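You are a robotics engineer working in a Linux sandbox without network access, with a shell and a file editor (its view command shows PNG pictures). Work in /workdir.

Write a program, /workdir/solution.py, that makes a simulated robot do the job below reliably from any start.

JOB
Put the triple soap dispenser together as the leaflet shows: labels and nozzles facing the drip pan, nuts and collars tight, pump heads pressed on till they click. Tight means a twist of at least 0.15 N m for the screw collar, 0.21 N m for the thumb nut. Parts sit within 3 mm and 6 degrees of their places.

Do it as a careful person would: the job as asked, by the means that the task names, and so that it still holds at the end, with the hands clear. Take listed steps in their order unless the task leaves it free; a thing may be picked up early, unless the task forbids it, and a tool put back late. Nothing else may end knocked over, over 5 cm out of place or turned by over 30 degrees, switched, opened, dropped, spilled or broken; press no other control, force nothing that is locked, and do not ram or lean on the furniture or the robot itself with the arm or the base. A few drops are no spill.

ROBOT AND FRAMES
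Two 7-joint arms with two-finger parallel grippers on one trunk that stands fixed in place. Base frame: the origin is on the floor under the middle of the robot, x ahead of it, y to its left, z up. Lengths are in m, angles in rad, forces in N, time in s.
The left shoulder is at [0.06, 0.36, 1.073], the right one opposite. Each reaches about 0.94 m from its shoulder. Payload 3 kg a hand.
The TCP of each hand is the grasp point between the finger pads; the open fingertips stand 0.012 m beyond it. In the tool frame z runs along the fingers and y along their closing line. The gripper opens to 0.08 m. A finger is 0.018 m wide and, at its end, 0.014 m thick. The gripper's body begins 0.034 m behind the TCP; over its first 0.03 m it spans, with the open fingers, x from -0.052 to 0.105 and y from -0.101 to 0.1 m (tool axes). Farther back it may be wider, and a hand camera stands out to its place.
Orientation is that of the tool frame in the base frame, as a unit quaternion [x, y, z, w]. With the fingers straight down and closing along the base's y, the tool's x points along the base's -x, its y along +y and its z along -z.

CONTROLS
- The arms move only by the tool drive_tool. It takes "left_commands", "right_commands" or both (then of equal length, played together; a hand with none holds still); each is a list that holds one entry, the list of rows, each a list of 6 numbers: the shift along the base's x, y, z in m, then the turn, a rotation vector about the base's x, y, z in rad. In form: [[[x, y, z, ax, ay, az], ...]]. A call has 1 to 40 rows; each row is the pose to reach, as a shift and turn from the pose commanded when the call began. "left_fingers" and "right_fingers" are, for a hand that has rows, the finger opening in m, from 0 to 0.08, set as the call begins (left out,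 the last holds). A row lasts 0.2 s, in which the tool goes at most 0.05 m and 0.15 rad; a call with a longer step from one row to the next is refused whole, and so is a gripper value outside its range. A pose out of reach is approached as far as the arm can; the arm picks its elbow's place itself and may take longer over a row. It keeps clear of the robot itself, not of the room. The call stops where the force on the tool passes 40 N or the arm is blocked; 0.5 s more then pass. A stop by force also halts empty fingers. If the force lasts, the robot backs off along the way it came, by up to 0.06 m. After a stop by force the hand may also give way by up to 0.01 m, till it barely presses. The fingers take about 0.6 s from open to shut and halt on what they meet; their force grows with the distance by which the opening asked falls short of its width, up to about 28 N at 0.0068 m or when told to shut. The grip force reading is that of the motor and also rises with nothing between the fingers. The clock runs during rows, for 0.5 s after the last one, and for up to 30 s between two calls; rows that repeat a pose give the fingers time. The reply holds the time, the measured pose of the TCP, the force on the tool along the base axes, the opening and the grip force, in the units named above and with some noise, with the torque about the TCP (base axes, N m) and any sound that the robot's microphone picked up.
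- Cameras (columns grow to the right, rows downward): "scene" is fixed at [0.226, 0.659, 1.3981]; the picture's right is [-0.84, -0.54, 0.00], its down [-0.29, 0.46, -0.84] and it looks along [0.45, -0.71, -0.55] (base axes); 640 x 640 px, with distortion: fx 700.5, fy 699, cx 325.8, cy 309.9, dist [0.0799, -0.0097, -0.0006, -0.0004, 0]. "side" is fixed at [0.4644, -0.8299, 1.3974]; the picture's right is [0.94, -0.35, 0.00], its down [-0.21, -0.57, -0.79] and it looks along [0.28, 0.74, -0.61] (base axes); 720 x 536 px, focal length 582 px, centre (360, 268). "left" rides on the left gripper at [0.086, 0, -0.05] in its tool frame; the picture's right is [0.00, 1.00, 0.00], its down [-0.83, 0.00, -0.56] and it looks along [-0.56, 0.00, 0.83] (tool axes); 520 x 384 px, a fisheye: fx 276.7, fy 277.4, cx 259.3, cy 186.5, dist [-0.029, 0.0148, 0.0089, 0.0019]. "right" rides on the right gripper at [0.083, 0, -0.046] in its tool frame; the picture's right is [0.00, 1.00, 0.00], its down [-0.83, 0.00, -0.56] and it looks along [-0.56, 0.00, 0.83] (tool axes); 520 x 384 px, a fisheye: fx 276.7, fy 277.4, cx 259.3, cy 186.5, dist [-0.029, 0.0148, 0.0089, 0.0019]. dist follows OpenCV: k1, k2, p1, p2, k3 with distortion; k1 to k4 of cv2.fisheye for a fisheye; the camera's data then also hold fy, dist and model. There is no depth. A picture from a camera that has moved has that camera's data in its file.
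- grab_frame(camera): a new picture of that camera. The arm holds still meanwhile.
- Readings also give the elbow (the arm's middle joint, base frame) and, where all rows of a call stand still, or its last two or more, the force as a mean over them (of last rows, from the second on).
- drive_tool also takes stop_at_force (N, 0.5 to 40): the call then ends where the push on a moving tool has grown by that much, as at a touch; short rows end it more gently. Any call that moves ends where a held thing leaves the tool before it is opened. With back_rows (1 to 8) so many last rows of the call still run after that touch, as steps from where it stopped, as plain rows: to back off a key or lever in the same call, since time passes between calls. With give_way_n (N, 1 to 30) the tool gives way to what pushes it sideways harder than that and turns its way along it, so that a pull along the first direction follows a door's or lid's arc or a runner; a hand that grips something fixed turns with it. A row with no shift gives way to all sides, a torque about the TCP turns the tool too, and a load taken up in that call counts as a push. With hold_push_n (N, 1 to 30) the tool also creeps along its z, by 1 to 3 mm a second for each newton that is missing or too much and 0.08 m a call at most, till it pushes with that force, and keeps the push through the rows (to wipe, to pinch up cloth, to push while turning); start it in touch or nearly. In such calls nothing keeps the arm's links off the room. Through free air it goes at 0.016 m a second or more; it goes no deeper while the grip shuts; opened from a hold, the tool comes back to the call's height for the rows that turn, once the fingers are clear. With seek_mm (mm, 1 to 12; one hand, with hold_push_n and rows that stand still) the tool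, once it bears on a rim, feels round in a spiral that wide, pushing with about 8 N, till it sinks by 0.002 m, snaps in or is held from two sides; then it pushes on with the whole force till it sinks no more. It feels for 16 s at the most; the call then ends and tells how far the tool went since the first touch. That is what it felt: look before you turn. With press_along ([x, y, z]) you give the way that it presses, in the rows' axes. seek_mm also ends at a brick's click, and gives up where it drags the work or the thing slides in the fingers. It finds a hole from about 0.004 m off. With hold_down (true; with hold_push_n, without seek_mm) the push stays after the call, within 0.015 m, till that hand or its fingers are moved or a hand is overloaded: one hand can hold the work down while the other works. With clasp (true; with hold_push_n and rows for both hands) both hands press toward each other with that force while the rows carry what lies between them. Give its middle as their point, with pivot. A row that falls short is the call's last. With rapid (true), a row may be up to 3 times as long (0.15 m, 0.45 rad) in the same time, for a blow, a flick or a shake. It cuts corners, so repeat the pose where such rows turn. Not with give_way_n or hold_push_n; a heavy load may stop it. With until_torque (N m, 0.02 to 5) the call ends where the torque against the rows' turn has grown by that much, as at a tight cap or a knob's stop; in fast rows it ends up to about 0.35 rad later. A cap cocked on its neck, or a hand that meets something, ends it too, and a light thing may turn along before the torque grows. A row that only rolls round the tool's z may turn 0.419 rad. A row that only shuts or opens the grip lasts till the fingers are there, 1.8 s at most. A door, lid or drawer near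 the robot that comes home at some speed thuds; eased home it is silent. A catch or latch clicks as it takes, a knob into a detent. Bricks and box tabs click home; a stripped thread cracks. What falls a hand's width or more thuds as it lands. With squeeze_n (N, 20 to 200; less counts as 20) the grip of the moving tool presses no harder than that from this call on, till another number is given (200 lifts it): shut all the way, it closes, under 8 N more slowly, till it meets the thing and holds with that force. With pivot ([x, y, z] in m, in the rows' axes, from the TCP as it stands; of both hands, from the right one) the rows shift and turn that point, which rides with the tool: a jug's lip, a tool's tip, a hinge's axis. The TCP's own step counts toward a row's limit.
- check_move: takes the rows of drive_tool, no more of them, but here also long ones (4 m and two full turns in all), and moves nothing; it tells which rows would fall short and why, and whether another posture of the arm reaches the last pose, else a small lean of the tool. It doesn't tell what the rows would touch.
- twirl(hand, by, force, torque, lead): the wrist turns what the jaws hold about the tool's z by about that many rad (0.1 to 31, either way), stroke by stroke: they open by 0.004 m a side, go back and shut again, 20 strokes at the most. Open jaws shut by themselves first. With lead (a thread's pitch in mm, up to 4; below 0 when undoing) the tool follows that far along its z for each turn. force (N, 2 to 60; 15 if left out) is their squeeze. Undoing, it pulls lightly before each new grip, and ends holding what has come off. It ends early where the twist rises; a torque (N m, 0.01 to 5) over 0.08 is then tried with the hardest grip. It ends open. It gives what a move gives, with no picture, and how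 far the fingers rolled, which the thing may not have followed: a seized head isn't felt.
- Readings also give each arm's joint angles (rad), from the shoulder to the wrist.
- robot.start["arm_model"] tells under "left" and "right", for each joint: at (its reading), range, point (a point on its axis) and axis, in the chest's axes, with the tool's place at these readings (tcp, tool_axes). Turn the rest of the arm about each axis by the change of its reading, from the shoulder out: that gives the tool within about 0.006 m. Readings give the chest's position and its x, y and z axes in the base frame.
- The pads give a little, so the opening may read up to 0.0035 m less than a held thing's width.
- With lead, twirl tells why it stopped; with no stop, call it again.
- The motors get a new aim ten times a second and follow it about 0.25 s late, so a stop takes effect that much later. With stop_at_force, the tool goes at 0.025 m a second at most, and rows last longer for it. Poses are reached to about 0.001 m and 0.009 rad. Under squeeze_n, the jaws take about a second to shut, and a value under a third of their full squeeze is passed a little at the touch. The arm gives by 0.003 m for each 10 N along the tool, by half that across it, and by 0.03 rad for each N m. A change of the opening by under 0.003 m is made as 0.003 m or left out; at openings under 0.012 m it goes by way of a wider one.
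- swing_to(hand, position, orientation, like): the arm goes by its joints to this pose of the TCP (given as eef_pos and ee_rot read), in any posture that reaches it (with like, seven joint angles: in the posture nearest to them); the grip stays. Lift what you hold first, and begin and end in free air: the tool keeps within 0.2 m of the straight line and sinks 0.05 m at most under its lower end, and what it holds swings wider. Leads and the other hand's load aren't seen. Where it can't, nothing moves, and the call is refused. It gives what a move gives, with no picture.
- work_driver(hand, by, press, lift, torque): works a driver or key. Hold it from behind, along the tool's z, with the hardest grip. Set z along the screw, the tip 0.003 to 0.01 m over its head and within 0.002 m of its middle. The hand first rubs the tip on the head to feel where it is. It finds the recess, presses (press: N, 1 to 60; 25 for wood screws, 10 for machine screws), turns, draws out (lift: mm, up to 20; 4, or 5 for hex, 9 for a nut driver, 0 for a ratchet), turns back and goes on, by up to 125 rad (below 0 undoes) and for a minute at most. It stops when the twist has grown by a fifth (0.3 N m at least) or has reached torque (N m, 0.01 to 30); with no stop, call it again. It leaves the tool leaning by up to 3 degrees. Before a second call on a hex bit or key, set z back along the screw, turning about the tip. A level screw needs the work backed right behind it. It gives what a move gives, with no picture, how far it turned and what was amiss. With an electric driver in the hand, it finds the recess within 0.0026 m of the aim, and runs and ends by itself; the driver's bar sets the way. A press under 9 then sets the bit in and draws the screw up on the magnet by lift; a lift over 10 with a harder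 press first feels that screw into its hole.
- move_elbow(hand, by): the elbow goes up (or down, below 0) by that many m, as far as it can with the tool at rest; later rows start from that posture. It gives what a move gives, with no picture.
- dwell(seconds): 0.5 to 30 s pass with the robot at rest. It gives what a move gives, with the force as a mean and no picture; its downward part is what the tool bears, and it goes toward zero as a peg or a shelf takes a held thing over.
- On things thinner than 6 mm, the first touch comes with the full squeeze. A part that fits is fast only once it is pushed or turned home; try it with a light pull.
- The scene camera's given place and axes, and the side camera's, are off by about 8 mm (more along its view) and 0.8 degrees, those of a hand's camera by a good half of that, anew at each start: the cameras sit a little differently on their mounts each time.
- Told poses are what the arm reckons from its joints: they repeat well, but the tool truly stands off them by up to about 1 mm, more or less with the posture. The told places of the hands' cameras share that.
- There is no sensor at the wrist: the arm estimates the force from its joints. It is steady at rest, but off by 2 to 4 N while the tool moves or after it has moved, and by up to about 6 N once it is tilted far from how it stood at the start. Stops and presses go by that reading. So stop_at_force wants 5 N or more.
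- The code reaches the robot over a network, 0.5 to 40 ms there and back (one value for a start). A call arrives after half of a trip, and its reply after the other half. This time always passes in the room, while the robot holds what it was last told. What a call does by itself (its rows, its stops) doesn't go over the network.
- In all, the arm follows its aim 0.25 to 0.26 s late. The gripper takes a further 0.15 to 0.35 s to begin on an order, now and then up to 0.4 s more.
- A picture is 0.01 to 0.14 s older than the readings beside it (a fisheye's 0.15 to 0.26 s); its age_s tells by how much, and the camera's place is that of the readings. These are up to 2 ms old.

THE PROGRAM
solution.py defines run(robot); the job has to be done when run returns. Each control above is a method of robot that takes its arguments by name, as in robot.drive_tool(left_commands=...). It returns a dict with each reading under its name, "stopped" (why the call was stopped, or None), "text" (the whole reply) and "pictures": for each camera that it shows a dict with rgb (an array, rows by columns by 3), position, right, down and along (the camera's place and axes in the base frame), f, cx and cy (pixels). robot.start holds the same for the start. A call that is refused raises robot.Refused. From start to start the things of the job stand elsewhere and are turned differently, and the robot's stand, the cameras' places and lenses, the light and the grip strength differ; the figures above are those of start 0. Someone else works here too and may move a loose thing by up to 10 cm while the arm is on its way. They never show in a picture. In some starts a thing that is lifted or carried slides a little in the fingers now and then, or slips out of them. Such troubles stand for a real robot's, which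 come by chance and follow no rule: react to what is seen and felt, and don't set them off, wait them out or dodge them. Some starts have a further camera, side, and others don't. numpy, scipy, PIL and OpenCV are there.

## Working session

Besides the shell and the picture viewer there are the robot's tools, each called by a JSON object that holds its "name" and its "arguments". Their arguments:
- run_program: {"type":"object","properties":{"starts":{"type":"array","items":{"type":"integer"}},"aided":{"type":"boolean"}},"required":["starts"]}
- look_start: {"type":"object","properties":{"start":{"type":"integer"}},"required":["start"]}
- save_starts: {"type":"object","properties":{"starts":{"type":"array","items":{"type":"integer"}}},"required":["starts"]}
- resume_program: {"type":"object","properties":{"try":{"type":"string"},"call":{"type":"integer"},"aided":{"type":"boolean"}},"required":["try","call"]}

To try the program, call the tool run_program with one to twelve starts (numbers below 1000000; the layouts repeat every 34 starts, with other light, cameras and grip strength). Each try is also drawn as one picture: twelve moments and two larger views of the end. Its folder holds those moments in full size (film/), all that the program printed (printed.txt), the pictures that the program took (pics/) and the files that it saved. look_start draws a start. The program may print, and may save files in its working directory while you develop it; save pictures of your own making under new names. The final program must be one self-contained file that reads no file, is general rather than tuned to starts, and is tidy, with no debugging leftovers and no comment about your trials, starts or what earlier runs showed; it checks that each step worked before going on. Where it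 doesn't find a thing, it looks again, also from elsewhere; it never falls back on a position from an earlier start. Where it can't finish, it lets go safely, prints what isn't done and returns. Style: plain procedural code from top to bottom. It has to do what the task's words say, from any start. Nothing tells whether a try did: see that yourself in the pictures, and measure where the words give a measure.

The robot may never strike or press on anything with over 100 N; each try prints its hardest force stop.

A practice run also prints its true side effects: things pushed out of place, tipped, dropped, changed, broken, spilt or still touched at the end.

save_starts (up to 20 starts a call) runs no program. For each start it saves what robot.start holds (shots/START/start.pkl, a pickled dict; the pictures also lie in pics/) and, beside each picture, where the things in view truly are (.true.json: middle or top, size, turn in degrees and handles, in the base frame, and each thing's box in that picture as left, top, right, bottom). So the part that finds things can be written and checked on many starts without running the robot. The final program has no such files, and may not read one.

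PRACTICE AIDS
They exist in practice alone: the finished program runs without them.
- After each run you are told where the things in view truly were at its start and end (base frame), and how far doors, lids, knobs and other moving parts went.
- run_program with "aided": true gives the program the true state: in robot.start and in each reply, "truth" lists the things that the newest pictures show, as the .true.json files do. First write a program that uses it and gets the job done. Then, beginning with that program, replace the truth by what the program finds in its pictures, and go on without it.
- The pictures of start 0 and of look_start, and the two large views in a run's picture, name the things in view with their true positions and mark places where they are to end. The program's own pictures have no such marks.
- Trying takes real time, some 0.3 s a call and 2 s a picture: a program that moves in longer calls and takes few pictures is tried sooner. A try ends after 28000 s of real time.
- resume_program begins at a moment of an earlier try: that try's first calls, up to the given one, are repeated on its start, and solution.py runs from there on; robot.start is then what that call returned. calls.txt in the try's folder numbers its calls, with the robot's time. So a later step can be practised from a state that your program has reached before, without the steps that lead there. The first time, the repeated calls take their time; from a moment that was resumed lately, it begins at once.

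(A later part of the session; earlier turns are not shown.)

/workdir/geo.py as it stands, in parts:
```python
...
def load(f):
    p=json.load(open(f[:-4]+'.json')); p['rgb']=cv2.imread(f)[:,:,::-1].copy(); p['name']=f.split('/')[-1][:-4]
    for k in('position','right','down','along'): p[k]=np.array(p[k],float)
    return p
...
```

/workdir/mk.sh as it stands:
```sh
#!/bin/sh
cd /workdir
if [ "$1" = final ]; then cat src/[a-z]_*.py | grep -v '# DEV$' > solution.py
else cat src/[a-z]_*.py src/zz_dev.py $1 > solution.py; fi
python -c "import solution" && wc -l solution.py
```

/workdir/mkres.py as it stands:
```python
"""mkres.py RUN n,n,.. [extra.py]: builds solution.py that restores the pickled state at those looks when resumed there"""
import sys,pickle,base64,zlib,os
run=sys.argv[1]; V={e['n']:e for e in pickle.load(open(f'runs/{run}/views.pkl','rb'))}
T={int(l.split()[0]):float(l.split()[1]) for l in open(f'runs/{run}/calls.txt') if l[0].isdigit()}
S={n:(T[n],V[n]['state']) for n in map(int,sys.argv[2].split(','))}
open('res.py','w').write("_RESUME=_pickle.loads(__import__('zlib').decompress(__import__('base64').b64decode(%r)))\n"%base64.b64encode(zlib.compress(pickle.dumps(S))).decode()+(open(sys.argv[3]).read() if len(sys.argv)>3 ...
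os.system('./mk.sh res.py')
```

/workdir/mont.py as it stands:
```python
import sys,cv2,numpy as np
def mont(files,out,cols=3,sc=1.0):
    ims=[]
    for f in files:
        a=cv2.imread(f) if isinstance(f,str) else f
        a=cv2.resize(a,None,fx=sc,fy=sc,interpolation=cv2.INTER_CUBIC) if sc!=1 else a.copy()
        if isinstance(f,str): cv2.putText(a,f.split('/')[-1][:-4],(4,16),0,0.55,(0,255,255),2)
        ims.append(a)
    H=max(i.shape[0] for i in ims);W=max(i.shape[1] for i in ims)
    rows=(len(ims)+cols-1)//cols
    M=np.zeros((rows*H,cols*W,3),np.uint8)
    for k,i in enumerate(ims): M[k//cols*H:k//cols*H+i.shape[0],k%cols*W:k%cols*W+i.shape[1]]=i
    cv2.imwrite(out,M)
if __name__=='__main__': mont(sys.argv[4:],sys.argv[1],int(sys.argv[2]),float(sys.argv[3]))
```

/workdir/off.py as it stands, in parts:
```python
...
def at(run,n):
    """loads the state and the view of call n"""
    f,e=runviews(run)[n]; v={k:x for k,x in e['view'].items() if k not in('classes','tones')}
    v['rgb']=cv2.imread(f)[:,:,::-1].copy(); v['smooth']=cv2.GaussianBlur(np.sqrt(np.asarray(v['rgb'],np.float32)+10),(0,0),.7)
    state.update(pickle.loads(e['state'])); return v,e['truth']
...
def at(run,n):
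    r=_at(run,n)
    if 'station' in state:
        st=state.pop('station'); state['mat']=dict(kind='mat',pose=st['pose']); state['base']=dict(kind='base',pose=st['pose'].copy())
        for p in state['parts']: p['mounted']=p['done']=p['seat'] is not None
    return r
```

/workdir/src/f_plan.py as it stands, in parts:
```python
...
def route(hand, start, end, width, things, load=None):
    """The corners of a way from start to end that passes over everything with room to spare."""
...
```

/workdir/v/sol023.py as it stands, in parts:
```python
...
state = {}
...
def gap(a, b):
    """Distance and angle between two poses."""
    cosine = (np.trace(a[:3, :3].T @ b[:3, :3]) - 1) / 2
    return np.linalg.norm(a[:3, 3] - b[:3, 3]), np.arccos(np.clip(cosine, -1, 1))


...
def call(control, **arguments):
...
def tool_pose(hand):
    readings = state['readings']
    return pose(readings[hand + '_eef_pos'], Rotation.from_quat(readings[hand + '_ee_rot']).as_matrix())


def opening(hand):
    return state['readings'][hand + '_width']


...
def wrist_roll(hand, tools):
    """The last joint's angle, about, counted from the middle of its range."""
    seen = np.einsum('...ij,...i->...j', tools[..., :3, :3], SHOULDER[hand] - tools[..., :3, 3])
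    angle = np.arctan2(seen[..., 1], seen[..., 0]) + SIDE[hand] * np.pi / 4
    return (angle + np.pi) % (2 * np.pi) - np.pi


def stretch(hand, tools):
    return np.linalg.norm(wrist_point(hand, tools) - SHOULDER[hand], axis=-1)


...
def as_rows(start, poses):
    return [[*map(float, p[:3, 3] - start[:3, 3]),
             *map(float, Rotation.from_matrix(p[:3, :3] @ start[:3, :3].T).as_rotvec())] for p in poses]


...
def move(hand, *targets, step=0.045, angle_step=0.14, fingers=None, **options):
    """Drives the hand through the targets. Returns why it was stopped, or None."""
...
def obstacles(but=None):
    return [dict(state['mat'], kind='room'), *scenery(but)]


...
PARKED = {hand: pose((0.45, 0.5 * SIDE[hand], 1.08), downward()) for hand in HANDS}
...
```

{"name": "run_program", "arguments": {"starts": [2,3,4,5,6,7,8,9], "aided": true}}

```text
start 2: the program ran to its end; ended at 1891 s after 910 calls; force stops 0; side effects: none; picture: runs/023_start2/film.png
truly, at the start (base frame, m): shampoo flask middle [0.839, 0.448, 0.764], turned -93.0 degrees; dip tube pump middle [0.654, -0.223, 0.818], turned -90.0 degrees; conditioner flask middle [0.773, 0.442, 0.764], turned -23.0 degrees; dip tube pump middle [0.72, -0.223, 0.818], turned -90.0 degrees; body wash flask middle [0.85, 0.218, 0.807], turned 0.0 degrees; dip tube pump middle [0.786, -0.223, 0.818], turned -90.0 degrees; lock bar middle [0.848, 0.0, 0.764], turned -90.0 degrees; drip pan middle [0.58, 0.121, 0.758], turned -90.0 degrees; drip grate middle [0.605, -0.114, 0.773], turned -90.0 degrees; screw collar middle [0.651, 0.25, 0.757], turned 28.0 degrees; pump head middle [0.621, -0.273, 0.759], turned -89.0 degrees; screw collar middle [0.761, 0.299, 0.757], turned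 -37.0 degrees; pump head middle [0.697, -0.292, 0.759], turned 176.0 degrees; screw collar middle [0.82, 0.315, 0.757], turned -90.0 degrees; pump head middle [0.81, -0.29, 0.759], turned -90.0 degrees; thumb nut middle [0.638, -0.343, 0.757], turned 170.0 degrees
truly, at the end (base frame, m): shampoo flask middle [0.765, 0.069, 0.819], turned -90.0 degrees; dip tube pump middle [0.765, 0.07, 0.842], turned 136.0 degrees; conditioner flask middle [0.765, 0.0, 0.819], turned -90.0 degrees; dip tube pump middle [0.765, 0.0, 0.842], turned 180.0 degrees; body wash flask middle [0.765, -0.069, 0.819], turned -90.0 degrees; dip tube pump middle [0.766, -0.069, 0.842], turned 118.0 degrees; lock bar middle [0.765, 0.0, 0.856], turned -90.0 degrees; drip pan middle [0.702, -0.001, 0.77], turned -90.0 degrees; drip grate middle [0.701, -0.001, 0.779], turned -90.0 degrees; screw collar middle [0.765, 0.0, 0.873], turned -4.0 degrees; pump head middle [0.746, -0.07, 0.905], turned -88.0 degrees; screw collar middle [0.765, 0.069, 0.873], turned 117.0 degrees; pump head middle [0.745, 0.069, 0.905], turned -87.0 degrees; screw collar middle [0.765, -0.069, 0.873], turned -90.0 degrees; pump head middle [0.745, 0.0, 0.905], turned -90.0 degrees; thumb nut middle [0.765, -0.13, 0.868], turned -1.0 degrees
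seated 17 calls 910 real 2538

start 3: the program ran to its end; ended at 1807 s after 882 calls; force stops 0; side effects: none; picture: runs/023_start3/film.png
truly, at the start (base frame, m): shampoo flask middle [0.733, -0.002, 0.807], turned -39.0 degrees; dip tube pump middle [0.654, -0.423, 0.818], turned -90.0 degrees; conditioner flask middle [0.856, 0.021, 0.807], turned -35.0 degrees; dip tube pump middle [0.72, -0.423, 0.818], turned -90.0 degrees; body wash flask middle [0.696, 0.251, 0.764], turned 157.0 degrees; dip tube pump middle [0.786, -0.423, 0.818], turned -90.0 degrees; lock bar middle [0.848, -0.2, 0.764], turned -90.0 degrees; drip pan middle [0.605, -0.1, 0.758], turned -90.0 degrees; drip grate middle [0.605, -0.314, 0.773], turned -90.0 degrees; screw collar middle [0.648, 0.121, 0.757], turned -57.0 degrees; pump head middle [0.63, -0.49, 0.759], turned -90.0 degrees; screw collar middle [0.736, 0.088, 0.757], turned -36.0 degrees; pump head middle [0.72, -0.49, 0.759], turned -90.0 degrees; screw collar middle [0.815, 0.124, 0.757], turned -162.0 degrees; pump head middle [0.639, -0.548, 0.759], turned -40.0 degrees; thumb nut middle [0.72, -0.55, 0.757], turned -90.0 degrees
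truly, at the end (base frame, m): shampoo flask middle [0.764, -0.131, 0.819], turned -90.0 degrees; dip tube pump middle [0.764, -0.13, 0.842], turned 119.0 degrees; conditioner flask middle [0.764, -0.2, 0.819], turned -90.0 degrees; dip tube pump middle [0.763, -0.2, 0.842], turned 123.0 degrees; body wash flask middle [0.763, -0.271, 0.819], turned -90.0 degrees; dip tube pump middle [0.763, -0.271, 0.842], turned -172.0 degrees; lock bar middle [0.763, -0.201, 0.856], turned -90.0 degrees; drip pan middle [0.702, -0.2, 0.77], turned -90.0 degrees; drip grate middle [0.702, -0.199, 0.779], turned 90.0 degrees; screw collar middle [0.763, -0.271, 0.873], turned -138.0 degrees; pump head middle [0.743, -0.271, 0.905], turned -91.0 degrees; screw collar middle [0.764, -0.2, 0.873], turned 42.0 degrees; pump head middle [0.743, -0.199, 0.905], turned -90.0 degrees; screw collar middle [0.764, -0.131, 0.873], turned -150.0 degrees; pump head middle [0.744, -0.13, 0.905], turned -90.0 degrees; thumb nut middle [0.763, -0.33, 0.868], turned 103.0 degrees
128 t218 MISHAP the grate is not where it was
502 t1076 MISHAP the collar slipped out of the fingers
666 t1438 MISHAP the collar is not where it was
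seated 17 calls 882 real 2420

start 4: the program ran to its end; ended at 1745 s after 844 calls; force stops 0; side effects: none; picture: runs/023_start4/film.png
truly, at the start (base frame, m): shampoo flask middle [0.62, 0.509, 0.764], turned -171.0 degrees; dip tube pump middle [0.654, -0.173, 0.818], turned -90.0 degrees; conditioner flask middle [0.849, 0.276, 0.807], turned 60.0 degrees; dip tube pump middle [0.72, -0.173, 0.818], turned -90.0 degrees; body wash flask middle [0.814, 0.467, 0.801], turned 25.0 degrees; dip tube pump middle [0.786, -0.173, 0.818], turned -90.0 degrees; lock bar middle [0.848, 0.05, 0.764], turned -90.0 degrees; drip pan middle [0.554, 0.175, 0.757], turned -96.0 degrees; drip grate middle [0.605, -0.064, 0.773], turned -90.0 degrees; screw collar middle [0.7, 0.315, 0.757], turned 58.0 degrees; pump head middle [0.629, -0.301, 0.759], turned -134.0 degrees; screw collar middle [0.733, 0.404, 0.757], turned -64.0 degrees; pump head middle [0.71, -0.228, 0.759], turned 83.0 degrees; screw collar middle [0.82, 0.365, 0.757], turned -90.0 degrees; pump head middle [0.81, -0.24, 0.759], turned -90.0 degrees; thumb nut middle [0.689, -0.303, 0.757], turned 3.0 degrees
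truly, at the end (base frame, m): shampoo flask middle [0.765, 0.12, 0.819], turned -90.0 degrees; dip tube pump middle [0.765, 0.121, 0.842], turned -134.0 degrees; conditioner flask middle [0.765, 0.049, 0.819], turned -90.0 degrees; dip tube pump middle [0.765, 0.05, 0.842], turned 143.0 degrees; body wash flask middle [0.765, -0.02, 0.819], turned -91.0 degrees; dip tube pump middle [0.765, -0.02, 0.842], turned -167.0 degrees; lock bar middle [0.765, 0.049, 0.856], turned -90.0 degrees; drip pan middle [0.703, 0.049, 0.77], turned -90.0 degrees; drip grate middle [0.703, 0.05, 0.779], turned -90.0 degrees; screw collar middle [0.765, -0.02, 0.873], turned -26.0 degrees; pump head middle [0.745, 0.122, 0.905], turned -92.0 degrees; screw collar middle [0.765, 0.12, 0.874], turned -21.0 degrees; pump head middle [0.745, -0.02, 0.905], turned -89.0 degrees; screw collar middle [0.765, 0.049, 0.873], turned -161.0 degrees; pump head middle [0.745, 0.05, 0.905], turned -91.0 degrees; thumb nut middle [0.765, 0.18, 0.868], turned -15.0 degrees
272 t423 MISHAP the nut is not where it was
seated 17 calls 844 real 2321

start 5: the program ran to its end; ended at 1680 s after 790 calls; force stops 0; side effects: none; picture: runs/023_start5/film.png
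truly, at the start (base frame, m): shampoo flask middle [0.826, 0.198, 0.807], turned -112.0 degrees; dip tube pump middle [0.654, -0.223, 0.818], turned -90.0 degrees; conditioner flask middle [0.635, 0.225, 0.807], turned -96.0 degrees; dip tube pump middle [0.72, -0.223, 0.818], turned -90.0 degrees; body wash flask middle [0.728, 0.225, 0.807], turned -87.0 degrees; dip tube pump middle [0.786, -0.223, 0.818], turned -90.0 degrees; lock bar middle [0.848, 0.0, 0.764], turned -90.0 degrees; drip pan middle [0.605, 0.1, 0.758], turned -90.0 degrees; drip grate middle [0.605, -0.114, 0.773], turned -90.0 degrees; screw collar middle [0.692, 0.347, 0.757], turned 172.0 degrees; pump head middle [0.63, -0.29, 0.759], turned -90.0 degrees; screw collar middle [0.75, 0.293, 0.757], turned -157.0 degrees; pump head middle [0.72, -0.29, 0.759], turned -90.0 degrees; screw collar middle [0.817, 0.366, 0.757], turned -100.0 degrees; pump head middle [0.66, -0.353, 0.759], turned 169.0 degrees; thumb nut middle [0.81, -0.289, 0.757], turned -141.0 degrees
truly, at the end (base frame, m): shampoo flask middle [0.765, 0.07, 0.819], turned -90.0 degrees; dip tube pump middle [0.766, 0.07, 0.842], turned 148.0 degrees; conditioner flask middle [0.766, 0.0, 0.819], turned -90.0 degrees; dip tube pump middle [0.765, 0.001, 0.842], turned -162.0 degrees; body wash flask middle [0.765, -0.07, 0.819], turned -90.0 degrees; dip tube pump middle [0.766, -0.07, 0.842], turned -165.0 degrees; lock bar middle [0.765, -0.001, 0.856], turned 90.0 degrees; drip pan middle [0.703, -0.001, 0.77], turned -90.0 degrees; drip grate middle [0.704, -0.001, 0.779], turned -90.0 degrees; screw collar middle [0.765, 0.07, 0.873], turned 170.0 degrees; pump head middle [0.746, -0.07, 0.905], turned -91.0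 degrees; screw collar middle [0.766, 0.0, 0.873], turned 176.0 degrees; pump head middle [0.745, 0.001, 0.905], turned -91.0 degrees; screw collar middle [0.765, -0.07, 0.873], turned 169.0 degrees; pump head middle [0.746, 0.07, 0.905], turned -90.0 degrees; thumb nut middle [0.765, 0.13, 0.868], turned 110.0 degrees
seated 17 calls 790 real 2289

start 6: the program ran to its end; ended at 1660 s after 783 calls; force stops 0; side effects: none; picture: runs/023_start6/film.png
truly, at the start (base frame, m): shampoo flask middle [0.709, 0.44, 0.764], turned -128.0 degrees; dip tube pump middle [0.654, -0.223, 0.818], turned -90.0 degrees; conditioner flask middle [0.635, 0.225, 0.807], turned -96.0 degrees; dip tube pump middle [0.72, -0.223, 0.818], turned -90.0 degrees; body wash flask middle [0.716, 0.203, 0.807], turned 54.0 degrees; dip tube pump middle [0.786, -0.223, 0.818], turned -90.0 degrees; lock bar middle [0.848, 0.0, 0.764], turned -90.0 degrees; drip pan middle [0.605, 0.1, 0.758], turned -90.0 degrees; drip grate middle [0.605, -0.114, 0.773], turned -90.0 degrees; screw collar middle [0.65, 0.305, 0.757], turned -72.0 degrees; pump head middle [0.63, -0.29, 0.759], turned -90.0 degrees; screw collar middle [0.822, 0.245, 0.757], turned 137.0 degrees; pump head middle [0.709, -0.296, 0.759], turned 75.0 degrees; screw collar middle [0.82, 0.315, 0.757], turned -90.0 degrees; pump head middle [0.81, -0.29, 0.759], turned -90.0 degrees; thumb nut middle [0.717, -0.372, 0.757], turned -18.0 degrees
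truly, at the end (base frame, m): shampoo flask middle [0.765, 0.069, 0.819], turned -90.0 degrees; dip tube pump middle [0.764, 0.068, 0.842], turned -142.0 degrees; conditioner flask middle [0.764, -0.001, 0.819], turned -91.0 degrees; dip tube pump middle [0.764, -0.001, 0.842], turned -91.0 degrees; body wash flask middle [0.764, -0.071, 0.819], turned -90.0 degrees; dip tube pump middle [0.764, -0.07, 0.842], turned -160.0 degrees; lock bar middle [0.765, -0.001, 0.856], turned -90.0 degrees; drip pan middle [0.703, 0.001, 0.77], turned -90.0 degrees; drip grate middle [0.703, 0.0, 0.779], turned -90.0 degrees; screw collar middle [0.765, 0.069, 0.873], turned -137.0 degrees; pump head middle [0.744, 0.0, 0.905], turned -90.0 degrees; screw collar middle [0.764, -0.071, 0.873], turned 57.0 degrees; pump head middle [0.744, -0.07, 0.905], turned -89.0 degrees; screw collar middle [0.764, -0.001, 0.873], turned -97.0 degrees; pump head middle [0.744, 0.069, 0.905], turned -91.0 degrees; thumb nut middle [0.765, 0.129, 0.868], turned -40.0 degrees
seated 17 calls 783 real 2305

start 7: the program ran to its end; ended at 710 s after 465 calls; force stops 0; side effects: none; picture: runs/023_start7/film.png
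truly, at the start (base frame, m): shampoo flask middle [0.798, 0.089, 0.807], turned 2.0 degrees; dip tube pump middle [0.654, -0.323, 0.818], turned -90.0 degrees; conditioner flask middle [0.666, 0.359, 0.764], turned 100.0 degrees; dip tube pump middle [0.72, -0.323, 0.818], turned -90.0 degrees; body wash flask middle [0.728, 0.125, 0.807], turned -87.0 degrees; dip tube pump middle [0.786, -0.323, 0.818], turned -90.0 degrees; lock bar middle [0.848, -0.1, 0.764], turned -90.0 degrees; drip pan middle [0.605, 0.0, 0.758], turned -90.0 degrees; drip grate middle [0.605, -0.214, 0.773], turned -90.0 degrees; screw collar middle [0.64, 0.153, 0.757], turned -169.0 degrees; pump head middle [0.63, -0.39, 0.759], turned -90.0 degrees; screw collar middle [0.763, 0.227, 0.757], turned 30.0 degrees; pump head middle [0.72, -0.39, 0.759], turned -90.0 degrees; screw collar middle [0.82, 0.215, 0.757], turned -90.0 degrees; pump head middle [0.81, -0.39, 0.759], turned -90.0 degrees; thumb nut middle [0.63, -0.449, 0.757], turned 69.0 degrees
truly, at the end (base frame, m): shampoo flask middle [0.798, 0.089, 0.807], turned 2.0 degrees; dip tube pump middle [0.654, -0.323, 0.818], turned -90.0 degrees; conditioner flask middle [0.666, 0.359, 0.764], turned 100.0 degrees; dip tube pump middle [0.72, -0.323, 0.818], turned -90.0 degrees; body wash flask middle [0.728, 0.125, 0.807], turned -87.0 degrees; dip tube pump middle [0.786, -0.323, 0.818], turned -90.0 degrees; lock bar middle [0.848, -0.1, 0.764], turned -90.0 degrees; drip pan middle [0.605, 0.0, 0.758], turned -90.0 degrees; drip grate middle [0.605, -0.214, 0.773], turned -90.0 degrees; screw collar middle [0.64, 0.153, 0.757], turned -169.0 degrees; pump head middle [0.63, -0.39, 0.759], turned -90.0 degrees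; screw collar middle [0.763, 0.227, 0.757], turned 30.0 degrees; pump head middle [0.72, -0.39, 0.759], turned -90.0 degrees; screw collar middle [0.82, 0.215, 0.757], turned -90.0 degrees; pump head middle [0.81, -0.39, 0.759], turned -90.0 degrees; thumb nut middle [0.63, -0.449, 0.757], turned 69.0 degrees
71 t124 MISHAP the fingers did not touch down where they should
Stopped because the fingers did not touch down where they should. Not in place: shampoo, conditioner, body wash, bar, pan, collar, collar, collar, pump, pump, pump, grate, head, head, head, nut, nut.
seated 0 calls 465 real 648

start 8: the program ran to its end; ended at 436 s after 273 calls; force stops 0; side effects: none; picture: runs/023_start8/film.png
truly, at the start (base frame, m): shampoo flask middle [0.82, 0.125, 0.807], turned -86.0 degrees; dip tube pump middle [0.654, -0.323, 0.818], turned -90.0 degrees; conditioner flask middle [0.737, 0.354, 0.764], turned -173.0 degrees; dip tube pump middle [0.72, -0.323, 0.818], turned -90.0 degrees; body wash flask middle [0.728, 0.125, 0.807], turned -87.0 degrees; dip tube pump middle [0.786, -0.323, 0.818], turned -90.0 degrees; lock bar middle [0.848, -0.1, 0.764], turned -90.0 degrees; drip pan middle [0.564, 0.126, 0.758], turned -93.0 degrees; drip grate middle [0.605, -0.214, 0.773], turned -90.0 degrees; screw collar middle [0.669, 0.246, 0.757], turned 89.0 degrees; pump head middle [0.63, -0.39, 0.759], turned -90.0 degrees; screw collar middle [0.658, 0.148, 0.757], turned 18.0 degrees; pump head middle [0.816, -0.365, 0.759], turned -87.0 degrees; screw collar middle [0.811, 0.185, 0.757], turned -98.0 degrees; pump head middle [0.737, -0.473, 0.759], turned -13.0 degrees; thumb nut middle [0.8, -0.464, 0.758], turned 180.0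 degrees
truly, at the end (base frame, m): shampoo flask middle [0.82, 0.125, 0.807], turned -86.0 degrees; dip tube pump middle [0.654, -0.323, 0.818], turned -90.0 degrees; conditioner flask middle [0.615, -0.021, 0.807], turned 90.0 degrees; dip tube pump middle [0.72, -0.323, 0.818], turned -90.0 degrees; body wash flask middle [0.765, -0.17, 0.819], turned -91.0 degrees; dip tube pump middle [0.786, -0.323, 0.818], turned -90.0 degrees; lock bar middle [0.602, -0.199, 0.762], turned 83.0 degrees; drip pan middle [0.703, -0.1, 0.77], turned -90.0 degrees; drip grate middle [0.703, -0.098, 0.779], turned 90.0 degrees; screw collar middle [0.669, 0.246, 0.757], turned 89.0 degrees; pump head middle [0.63, -0.39, 0.759], turned -90.0 degrees; screw collar middle [0.658, 0.148, 0.757], turned 18.0 degrees; pump head middle [0.816, -0.365, 0.759], turned -87.0 degrees; screw collar middle [0.811, 0.185, 0.757], turned -98.0 degrees; pump head middle [0.737, -0.473, 0.759], turned -13.0 degrees; thumb nut middle [0.8, -0.464, 0.758], turned -180.0 degrees
242 t410 MISHAP the arm fell short
Stopped because the arm fell short. Not in place: shampoo, conditioner, bar, collar, collar, collar, pump, pump, pump, head, head, head, nut, nut.
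seated 3 calls 273 real 436

start 9: the program ran to its end; ended at 1680 s after 795 calls; force stops 0; side effects: none; picture: runs/023_start9/film.png
truly, at the start (base frame, m): shampoo flask middle [0.816, 0.455, 0.798], turned 39.0 degrees; dip tube pump middle [0.654, -0.223, 0.818], turned -90.0 degrees; conditioner flask middle [0.764, 0.21, 0.807], turned -165.0 degrees; dip tube pump middle [0.72, -0.223, 0.818], turned -90.0 degrees; body wash flask middle [0.667, 0.412, 0.798], turned -3.0 degrees; dip tube pump middle [0.786, -0.223, 0.818], turned -90.0 degrees; lock bar middle [0.848, 0.0, 0.764], turned -90.0 degrees; drip pan middle [0.605, 0.1, 0.758], turned -90.0 degrees; drip grate middle [0.605, -0.114, 0.773], turned -90.0 degrees; screw collar middle [0.66, 0.315, 0.757], turned -90.0 degrees; pump head middle [0.63, -0.29, 0.759], turned -90.0 degrees; screw collar middle [0.711, 0.318, 0.757], turned -7.0 degrees; pump head middle [0.72, -0.29, 0.759], turned -90.0 degrees; screw collar middle [0.787, 0.299, 0.757], turned -2.0 degrees; pump head middle [0.81, -0.29, 0.759], turned -90.0 degrees; thumb nut middle [0.67, -0.352, 0.757], turned -9.0 degrees
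truly, at the end (base frame, m): shampoo flask middle [0.765, 0.071, 0.819], turned -90.0 degrees; dip tube pump middle [0.765, 0.071, 0.842], turned 18.0 degrees; conditioner flask middle [0.765, 0.0, 0.819], turned -90.0 degrees; dip tube pump middle [0.764, -0.001, 0.842], turned 28.0 degrees; body wash flask middle [0.764, -0.07, 0.819], turned -90.0 degrees; dip tube pump middle [0.765, -0.07, 0.842], turned 128.0 degrees; lock bar middle [0.765, -0.001, 0.856], turned -90.0 degrees; drip pan middle [0.702, 0.001, 0.77], turned -90.0 degrees; drip grate middle [0.702, 0.0, 0.779], turned -90.0 degrees; screw collar middle [0.765, 0.071, 0.873], turned 104.0 degrees; pump head middle [0.745, -0.069, 0.905], turned -91.0 degrees; screw collar middle [0.765, 0.0, 0.873], turned -52.0 degrees; pump head middle [0.745, 0.071, 0.905], turned -91.0 degrees; screw collar middle [0.764, -0.07, 0.873], turned 16.0 degrees; pump head middle [0.744, 0.0, 0.905], turned -92.0 degrees; thumb nut middle [0.764, -0.13, 0.868], turned -113.0 degrees
seated 17 calls 795 real 2353
```

```bash
cd /workdir; grep -E 'touch|first|calib|found' runs/023_start7/log.txt | cut -c1-130 | head -32; echo; awk '$1>=225' runs/023_start8/log.txt | cut -c1-200 | head -20; cat v/pall0.txt v/pall34.txt
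```

```text
4 t3 first 0.45 [0.761 -0.099 0.752]
23 t28 calibrated [0.767 -0.100 0.747] [-0.0013 -0.0013 -0.0002 0.0047 0.0023 0.0005]
23 t28 found bar 0.83 TRUTH(err [1.9 0.2 -1.7] tilt 1/0 dyaw -0)
23 t28 found shampoo 0.48 TRUTH(err [1.4 0.4 -1.7] tilt 0/0 dyaw -1)
23 t28 found conditioner 0.75 TRUTH(err [1.2 0.8 -3.2] tilt 90/90 dyaw -63)
23 t28 found body wash 0.55 TRUTH(err [1.2 0.5 -1.7] tilt 0/0 dyaw 1)
23 t28 found pan 0.61 TRUTH(err [1.3 0.0 -1.7] tilt 0/0 dyaw 0)
23 t28 found collar 0.64 TRUTH(err [1.6 0.6 -2.0] tilt 0/0)
23 t28 found collar 0.64 TRUTH(err [1.7 0.6 -1.7] tilt 0/0)
23 t28 found collar 0.66 TRUTH(err [1.3 0.5 -1.8] tilt 0/0)
29 t52 first 0.78 [0.761 -0.100 0.755]
48 t77 calibrated [0.766 -0.099 0.739] [-0.0007 -0.0041 0.0161 0.0030 0.0046 -0.0046]
48 t77 found grate 0.65 TRUTH(err [1.2 0.4 -11.0] tilt 0/0 dyaw 0)
48 t77 found head 0.54 TRUTH(err [1.7 1.2 -10.7] tilt 0/0 dyaw 1)
48 t77 found head 0.47 TRUTH(err [0.3 1.4 -12.4] tilt 4/0 dyaw 1)
48 t77 found head 0.41 TRUTH(err [1.3 1.3 -11.4] tilt 7/0 dyaw -1)
48 t77 found nut 0.55 TRUTH(err [2.2 0.5 -11.4] tilt 10/0)
48 t77 found nut 0.50 TRUTH(err [158.8 13.5 -11.0] tilt 0/0)
64 t110 found head 0.57 TRUTH(err [1.4 1.1 -10.2] tilt 5/0 dyaw -0)
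69 t122 touch right 0.01019 [0.704 -0.099 0.763] [-0.9 -2.7 -0.4]
70 t124 touch right 0.01019 [0.704 -0.099 0.763] [0.1 -1.5 -1.1]
71 t124 touch right 0.01019 [0.704 -0.099 0.763] [0.6 -1.5 -0.5]
71 t124 MISHAP the fingers did not touch down where they should
104 t170 found bar 0.84 TRUTH(err [0.7 0.8 -10.3] tilt 0/0 dyaw 0)
120 t190 found pan 0.55 TRUTH(err [0.4 0.9 -10.0] tilt 0/0 dyaw 0)
125 t203 touch right 0.01029 [0.704 -0.099 0.763] [0.500 1.000 0.400]
126 t204 touch right 0.01029 [0.704 -0.099 0.763] [0.600 0.200 0.100]
127 t206 touch right 0.01029 [0.704 -0.099 0.763] [1.100 -0.100 -0.500]
127 t206 MISHAP the fingers did not touch down where they should
160 t251 found bar 0.87 TRUTH(err [0.7 0.7 -10.3] tilt 0/0 dyaw 0)
176 t270 found pan 0.54 TRUTH(err [0.5 1.0 -9.9] tilt 0/0 dyaw 0)
181 t284 touch right 0.01038 [0.704 -0.099 0.763] [0.200 0.200 -0.700]

225 t386 confirm conditioner 0.69 0.99 [-0.246 0.358 0.091] TRUTH(err [-0.005 0.740 -0.644] tilt 90/90 dyaw 171)
227 t391 gripped conditioner 0.0254 0.0255 28.90 [-0.300 0.500 0.500]
233 t399 held conditioner 0.81 [0.4 -0.1 -1.5] [0.053 0.031 -0.349] TRUTH(err [0.840 -0.214 0.731] tilt 1/0 dyaw 0) 0.0254
235 t402 lowered conditioner 0.32 True [0.0000 0.0000]
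239 t406 confirm conditioner 0.56 0.98 [-0.146 -0.025 -0.009] TRUTH(err [0.410 0.238 0.191] tilt 0/0 dyaw 0)
239 t406 PLAN conditioner right 6.149e-05 seat [0.000 0.000 -1.000 0.615 -0.021 0.858] [0.000 -0.000 -1.000 0.766 -0.101 0.870] 0.0255
242 t410 MISHAP the arm fell short
242 t410 PLAN conditioner right 6.149e-05 seat [0.000 0.000 -1.000 0.615 -0.021 0.858] [0.000 -0.000 -1.000 0.766 -0.101 0.870] 0.0255
245 t413 MISHAP the arm fell short
245 t413 PLAN conditioner right 6.149e-05 seat [0.000 0.000 -1.000 0.615 -0.021 0.858] [0.000 -0.000 -1.000 0.766 -0.101 0.870] 0.0255
248 t416 MISHAP the arm fell short
248 t416 PLAN conditioner right 6.149e-05 seat [0.000 0.000 -1.000 0.615 -0.021 0.858] [0.000 -0.000 -1.000 0.766 -0.101 0.870] 0.0255
251 t419 MISHAP the arm fell short
251 t419 PLAN conditioner right 6.149e-05 seat [0.000 0.000 -1.000 0.615 -0.021 0.858] [0.000 -0.000 -1.000 0.766 -0.101 0.870] 0.0255
254 t421 MISHAP the arm fell short
254 t421 PLAN conditioner right 6.149e-05 seat [0.000 0.000 -1.000 0.615 -0.021 0.858] [0.000 -0.000 -1.000 0.766 -0.101 0.870] 0.0255
257 t424 MISHAP the arm fell short
257 t424 PLAN conditioner right 6.149e-05 seat [0.000 0.000 -1.000 0.615 -0.021 0.858] [0.000 -0.000 -1.000 0.766 -0.101 0.870] 0.0255
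260 t426 MISHAP the arm fell short
260 t426 PLAN conditioner right 6.149e-05 seat [0.000 0.000 -1.000 0.615 -0.021 0.858] [0.000 -0.000 -1.000 0.766 -0.101 0.870] 0.0255
== 0 -0.1 cond l33>57s:2.7 r0>0:0.0
== 2 0.0 cond l0>0s:3.4 l36>57:2.4 (9s) | sham l0>0s:3.6 l55>35:2.4 (5s)
== 3 -0.2 body l0>0s:2.6 r55>35:1.6 (9s)
== 4 0.05 sham l33>57s:2.6 l0>0:0.0
== 5 0.0 nut CLEAR r18>18s:1.3 r24>24:1.5 (9s)
== 6 0.0 sham l33>57s:2.6 l0>0:0.0
== 7 -0.1 cond l33>57s:2.6 r0>0:0.0
== 8 -0.1 cond l0>0s:3.0 l56>35:2.0 (4s)
== 10 0.0 sham l55>35s:2.7 l0>0:0.0
== 13 0.0 body l0>0s:4.1 l55>35s:2.6 r0>0:0.0
== 14 0.0 sham l0>0s:4.1 l33>57s:2.6 l0>0:0.0 (6s)
== 15 0.0 body l0>0s:4.1 l33>57s:2.6 r0>0:0.0 (7s) | head r45>45:2.7
== 17 0.0 sham l0>0s:4.1 l55>35s:2.5 l0>0:0.0 (3s) | head CLEAR FAIL!!! [ 0.062 -0.253] 111
== 18 0.0 body l0>0s:2.7 l55>35:1.7
== 19 0.05 cond l36>57:2.4
== 23 0.0 sham l0>0s:4.1 l33>57s:2.6 l0>0:0.0 (4s)
== 24 -0.05 body l45>45:2.2
== 26 0.0 head r45>45:2.3
== 27 0.0 body l45>45s:2.6 r0>0:0.0
== 28 0.0 body l33>57s:2.8 r0>0:0.0
== 30 -0.1 head CLEAR FAIL!!! [-0.047 -0.293] -43
== 33 0.0 sham l0>0s:3.4 l55>35:2.4 (5s)
== 34 -0.1 cond l0>0s:2.9 l33>57:1.9 | nut r45>45:2.3 (3s)
== 36 0.0 cond l0>0s:3.4 l36>57:2.4 (4s) | sham l33>57:2.4
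== 37 -0.2 body l33>57s:2.6 r0>0:0.0
== 38 0.05 sham l55>35:2.2
== 40 0.0 sham l33>57s:2.6 l0>0:0.0
== 41 -0.1 cond l33>57s:2.6 r0>0:0.0
== 42 -0.1 cond l33>57s:2.6 r0>0:0.0
== 44 0.0 sham l55>35:2.0 | nut CLEAR r18>18s:1.5 r45>45:2.3 (8s)
== 47 0.0 body l33>57s:2.9 r0>0:0.0
== 48 0.0 sham l0>0s:3.1 l55>35:2.1 (4s)
== 49 0.0 body l33>57:2.0 | head r45>45:2.7
== 51 0.0 sham l0>0s:4.1 l33>57s:2.6 l0>0:0.0 (5s) | head CLEAR FAIL!!! [ 0.062 -0.253] 111
== 52 0.0 body l0>0s:4.1 l33>57s:2.6 r0>0:0.0 (5s)
== 53 0.05 cond l33>57:1.9
== 57 0.0 sham l0>0s:4.4 l33>57s:2.6 l0>0:0.0
== 58 -0.05 body l33>57:2.0
== 59 0.0 nut r45>45:2.1 (3s)
== 60 0.0 head r45>45:2.3
== 61 0.0 body l33>57:1.9
== 62 0.0 body l0>0s:4.1 l33>57s:2.6 r0>0:0.0
== 63 0.05 nut CLEAR r18>18s:1.9 r24>24s:2.4 l0>0:0.1 (16s)
== 64 -0.1 head CLEAR FAIL!!! [-0.047 -0.293] -43
== 67 0.0 sham l0>0s:3.4 l55>35:2.3 (5s) | head CLEAR FAIL!!! [-0.05  -0.272] 14
```

```bash
cd /workdir && sed -n '/^236 /,/^246 /p' runs/023_start8/calls.txt; awk '$1>=175 && $1<225' runs/023_start8/log.txt | grep -E 'PLAN|STOP' | cut -c1-200; cat > t20.py <<'E'
from off import *
run=sys.argv[1]
for n in map(int,sys.argv[2].split(',')):
    v,T=at(run,n); h=v['hand']; print(n,h,v['tool'][:3,3],v['tool'][:3,2],v['tool'][:3,0],'roll',wrist_roll(h,v['tool']),'stretch',stretch(h,v['tool']),'parked roll',wrist_roll(h,PARKED[h]))
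E
python t20.py 023_start8 225,233,239; ls runs/023_start8/film
```

```text
236 403.4 s drive_tool
237 404.9 s drive_tool
238 405.9 s dwell
239 405.9 s grab_frame
240 406.9 s drive_tool
241 409.0 s drive_tool
242 409.9 s drive_tool
243 410.7 s drive_tool
244 411.8 s drive_tool
245 413.4 s drive_tool
246 414.2 s drive_tool
184 t324 PLAN body wash right 0.55 seat [0.140 0.154 -0.978 0.728 0.125 0.858] [0.147 0.147 -0.978 0.765 -0.170 0.870] 0.0255
215 t366 PLAN conditioner left 2.62 spare [0.085 -0.702 -0.707 0.732 0.403 0.763] [0.707 0.001 -0.707 0.616 -0.021 0.857] 0.0255
225 left [0.7316 0.4022 0.7629] [ 0.0819 -0.699  -0.7104] [ 0.0839 -0.7054  0.7038] roll 2.0784428146952667 stretch 0.6122124984593542 parked roll 0.4407508477794222
233 left [ 0.615  -0.0207  0.8899] [ 0.7088 -0.0045 -0.7054] [-0.7055  0.0003 -0.7088] roll 1.7506852414858276 stretch 0.4889520827898431 parked roll 0.4407508477794222
239 left [ 0.5745 -0.02    0.8991] [ 0.715   0.0021 -0.6991] [-0.6991  0.0052 -0.715 ] roll 1.797679520368499 stretch 0.4569714883779059 parked roll 0.4407508477794222
00_0s.png
01_25s.png
02_55s.png
03_81s.png
04_112s.png
05_134s.png
06_170s.png
07_201s.png
08_252s.png
09_316s.png
10_372s.png
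11_436s.png
```

View /workdir/runs/023_start8/film/11_436s.png

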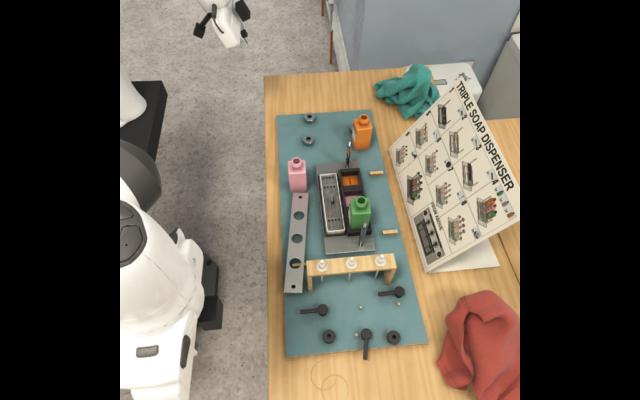

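```bash
cd /workdir && cat > x1.py <<'E'
def _resumed():
    h='left'
    def show(tag):
        print(tag, np.round(state['readings'][h+'_joint angles'],2), np.round(state['readings'][h+'_elbow'],2), np.round(gap(tool_pose(h),PARKED[h]),3))
    show('start')
    for c in route(h, tool_pose(h), PARKED[h], opening(h), obstacles()):
        move(h,c); show('corner')
    print(state['readings']['text'][:300])
    r=state['robot'].check_move(left_commands=[as_rows(state['aim'][h],[PARKED[h]])]); print(r['text'][:400])
    r=call('swing_to',hand=h,position=[.45,.5,1.08],orientation=[0,1,0,0],like=[0,-.5,0,2.4,0,1.2,0]); show('swung'); print(r['t'])
E
python - <<'E'
import pickle
S=pickle.load(open('/workdir/shots/8/start.pkl','rb'))
for j in S['arm_model']['left']['joints'] if 'joints' in S['arm_model']['left'] else S['arm_model']['left'].items(): print(j)
E
python mkres.py 023_start8 239 x1.py
```

```text
('at', [0.44471, 0.00977, 0.09564, 2.20069, -0.00087, 0.93096, 0.54105])
('range', [[-2.86234, 2.86234], [-1.72788, 1.72788], [-2.86234, 2.86234], [0.10472, 3.03687], [-2.86234, 2.86234], [-0.57596, 3.12414], [-3.64774, 2.07694]])
('point', [[0.06, 0.36, 0.0], [0.06, 0.36, 0.0], [0.0628, 0.3587, 0.316], [0.1335, 0.3162, 0.3152], [0.4399, 0.1322, 0.1522], [0.4399, 0.1322, 0.1522], [0.5153, 0.0869, 0.0452]])
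('axis', [[0.0, 0.0, -1.0], [0.4302, 0.9027, 0.0], [-0.0088, 0.0042, -1.0], [0.5145, 0.8575, -0.0009], [-0.6877, 0.4133, 0.5969], [0.515, 0.8572, -0.0002], [-0.0001, 0.0003, 1.0]])
('slides', [False, False, False, False, False, False, False])
('tcp', [0.5153, 0.0869, -0.0548])
('tool_axes', [[-1.0, -0.0001, -0.0001], [-0.0001, 1.0, -0.0003], [0.0001, -0.0003, -1.0]])
1764 solution.py
```

{"name": "resume_program", "arguments": {"try": "023_start8", "call": 239}}

```text
start 8: the program ran to its end; ended at 415 s after 6 calls; force stops 0; side effects: none; picture: runs/024_start8/film.png
truly, at the start (base frame, m): shampoo flask middle [0.82, 0.125, 0.807], turned -86.0 degrees; dip tube pump middle [0.654, -0.323, 0.818], turned -90.0 degrees; conditioner flask middle [0.737, 0.354, 0.764], turned -173.0 degrees; dip tube pump middle [0.72, -0.323, 0.818], turned -90.0 degrees; body wash flask middle [0.728, 0.125, 0.807], turned -87.0 degrees; dip tube pump middle [0.786, -0.323, 0.818], turned -90.0 degrees; lock bar middle [0.848, -0.1, 0.764], turned -90.0 degrees; drip pan middle [0.564, 0.126, 0.758], turned -93.0 degrees; drip grate middle [0.605, -0.214, 0.773], turned -90.0 degrees; screw collar middle [0.669, 0.246, 0.757], turned 89.0 degrees; pump head middle [0.63, -0.39, 0.759], turned -90.0 degrees; screw collar middle [0.658, 0.148, 0.757], turned 18.0 degrees; pump head middle [0.816, -0.365, 0.759], turned -87.0 degrees; screw collar middle [0.811, 0.185, 0.757], turned -98.0 degrees; pump head middle [0.737, -0.473, 0.759], turned -13.0 degrees; thumb nut middle [0.8, -0.464, 0.758], turned 180.0 degrees
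truly, at the end (base frame, m): shampoo flask middle [0.82, 0.125, 0.807], turned -86.0 degrees; dip tube pump middle [0.654, -0.323, 0.818], turned -90.0 degrees; conditioner flask middle [0.615, -0.021, 0.807], turned 90.0 degrees; dip tube pump middle [0.72, -0.323, 0.818], turned -90.0 degrees; body wash flask middle [0.765, -0.17, 0.819], turned -91.0 degrees; dip tube pump middle [0.786, -0.323, 0.818], turned -90.0 degrees; lock bar middle [0.602, -0.199, 0.762], turned 83.0 degrees; drip pan middle [0.703, -0.1, 0.77], turned -90.0 degrees; drip grate middle [0.703, -0.098, 0.779], turned 90.0 degrees; screw collar middle [0.669, 0.246, 0.757], turned 89.0 degrees; pump head middle [0.63, -0.39, 0.759], turned -90.0 degrees; screw collar middle [0.658, 0.148, 0.757], turned 18.0 degrees; pump head middle [0.816, -0.365, 0.759], turned -87.0 degrees; screw collar middle [0.811, 0.185, 0.757], turned -98.0 degrees; pump head middle [0.737, -0.473, 0.759], turned -13.0 degrees; thumb nut middle [0.8, -0.464, 0.758], turned -180.0 degrees
start [ 1.26  0.74 -0.4   1.74  2.09 -0.45 -1.22] [0.17 0.11 1.25] [0.564 0.795]
corner [ 1.17  0.66 -0.3   1.72  2.12 -0.53 -1.34] [0.18 0.13 1.27] [0.554 0.79 ]
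corner [ 0.38  0.09  0.01  2.1   2.85 -0.57 -2.55] [0.16 0.32 1.38] [0.287 0.421]
corner [ 0.36  0.08  0.01  2.12  2.87 -0.56 -2.58] [0.16 0.32 1.38] [0.278 0.419]
t: 410.6
left_eef_pos: [0.5107, 0.2401, 1.0037]
left_ee_rot: [0.004, 0.978, -0.001, 0.208]
left_ft_force: [1.2, -0.8, 2.2]
left_ft_torque: [0.16, 0.2, -0.04]
left_width: 0.0334
left_grip_force: 0.1
left_joint angles: [0.36, 0.075, 0.007, 2.124, 2.869, -0.564, -2.581]
left_elbow: [0.1591, 0.322, 1.38
left hand would fall short: row 1 (row 1: joint 5, 6 at its end (1 is at the shoulder); short by 0.266 m and 0.401 rad; another posture of the arm reaches the last pose)
swung [-0.15 -0.42 -0.18  2.47 -0.08  1.09 -0.27] [0.   0.37 1.4 ] [0.001 0.002]
415.4
seated 3 calls 245 real 7
```

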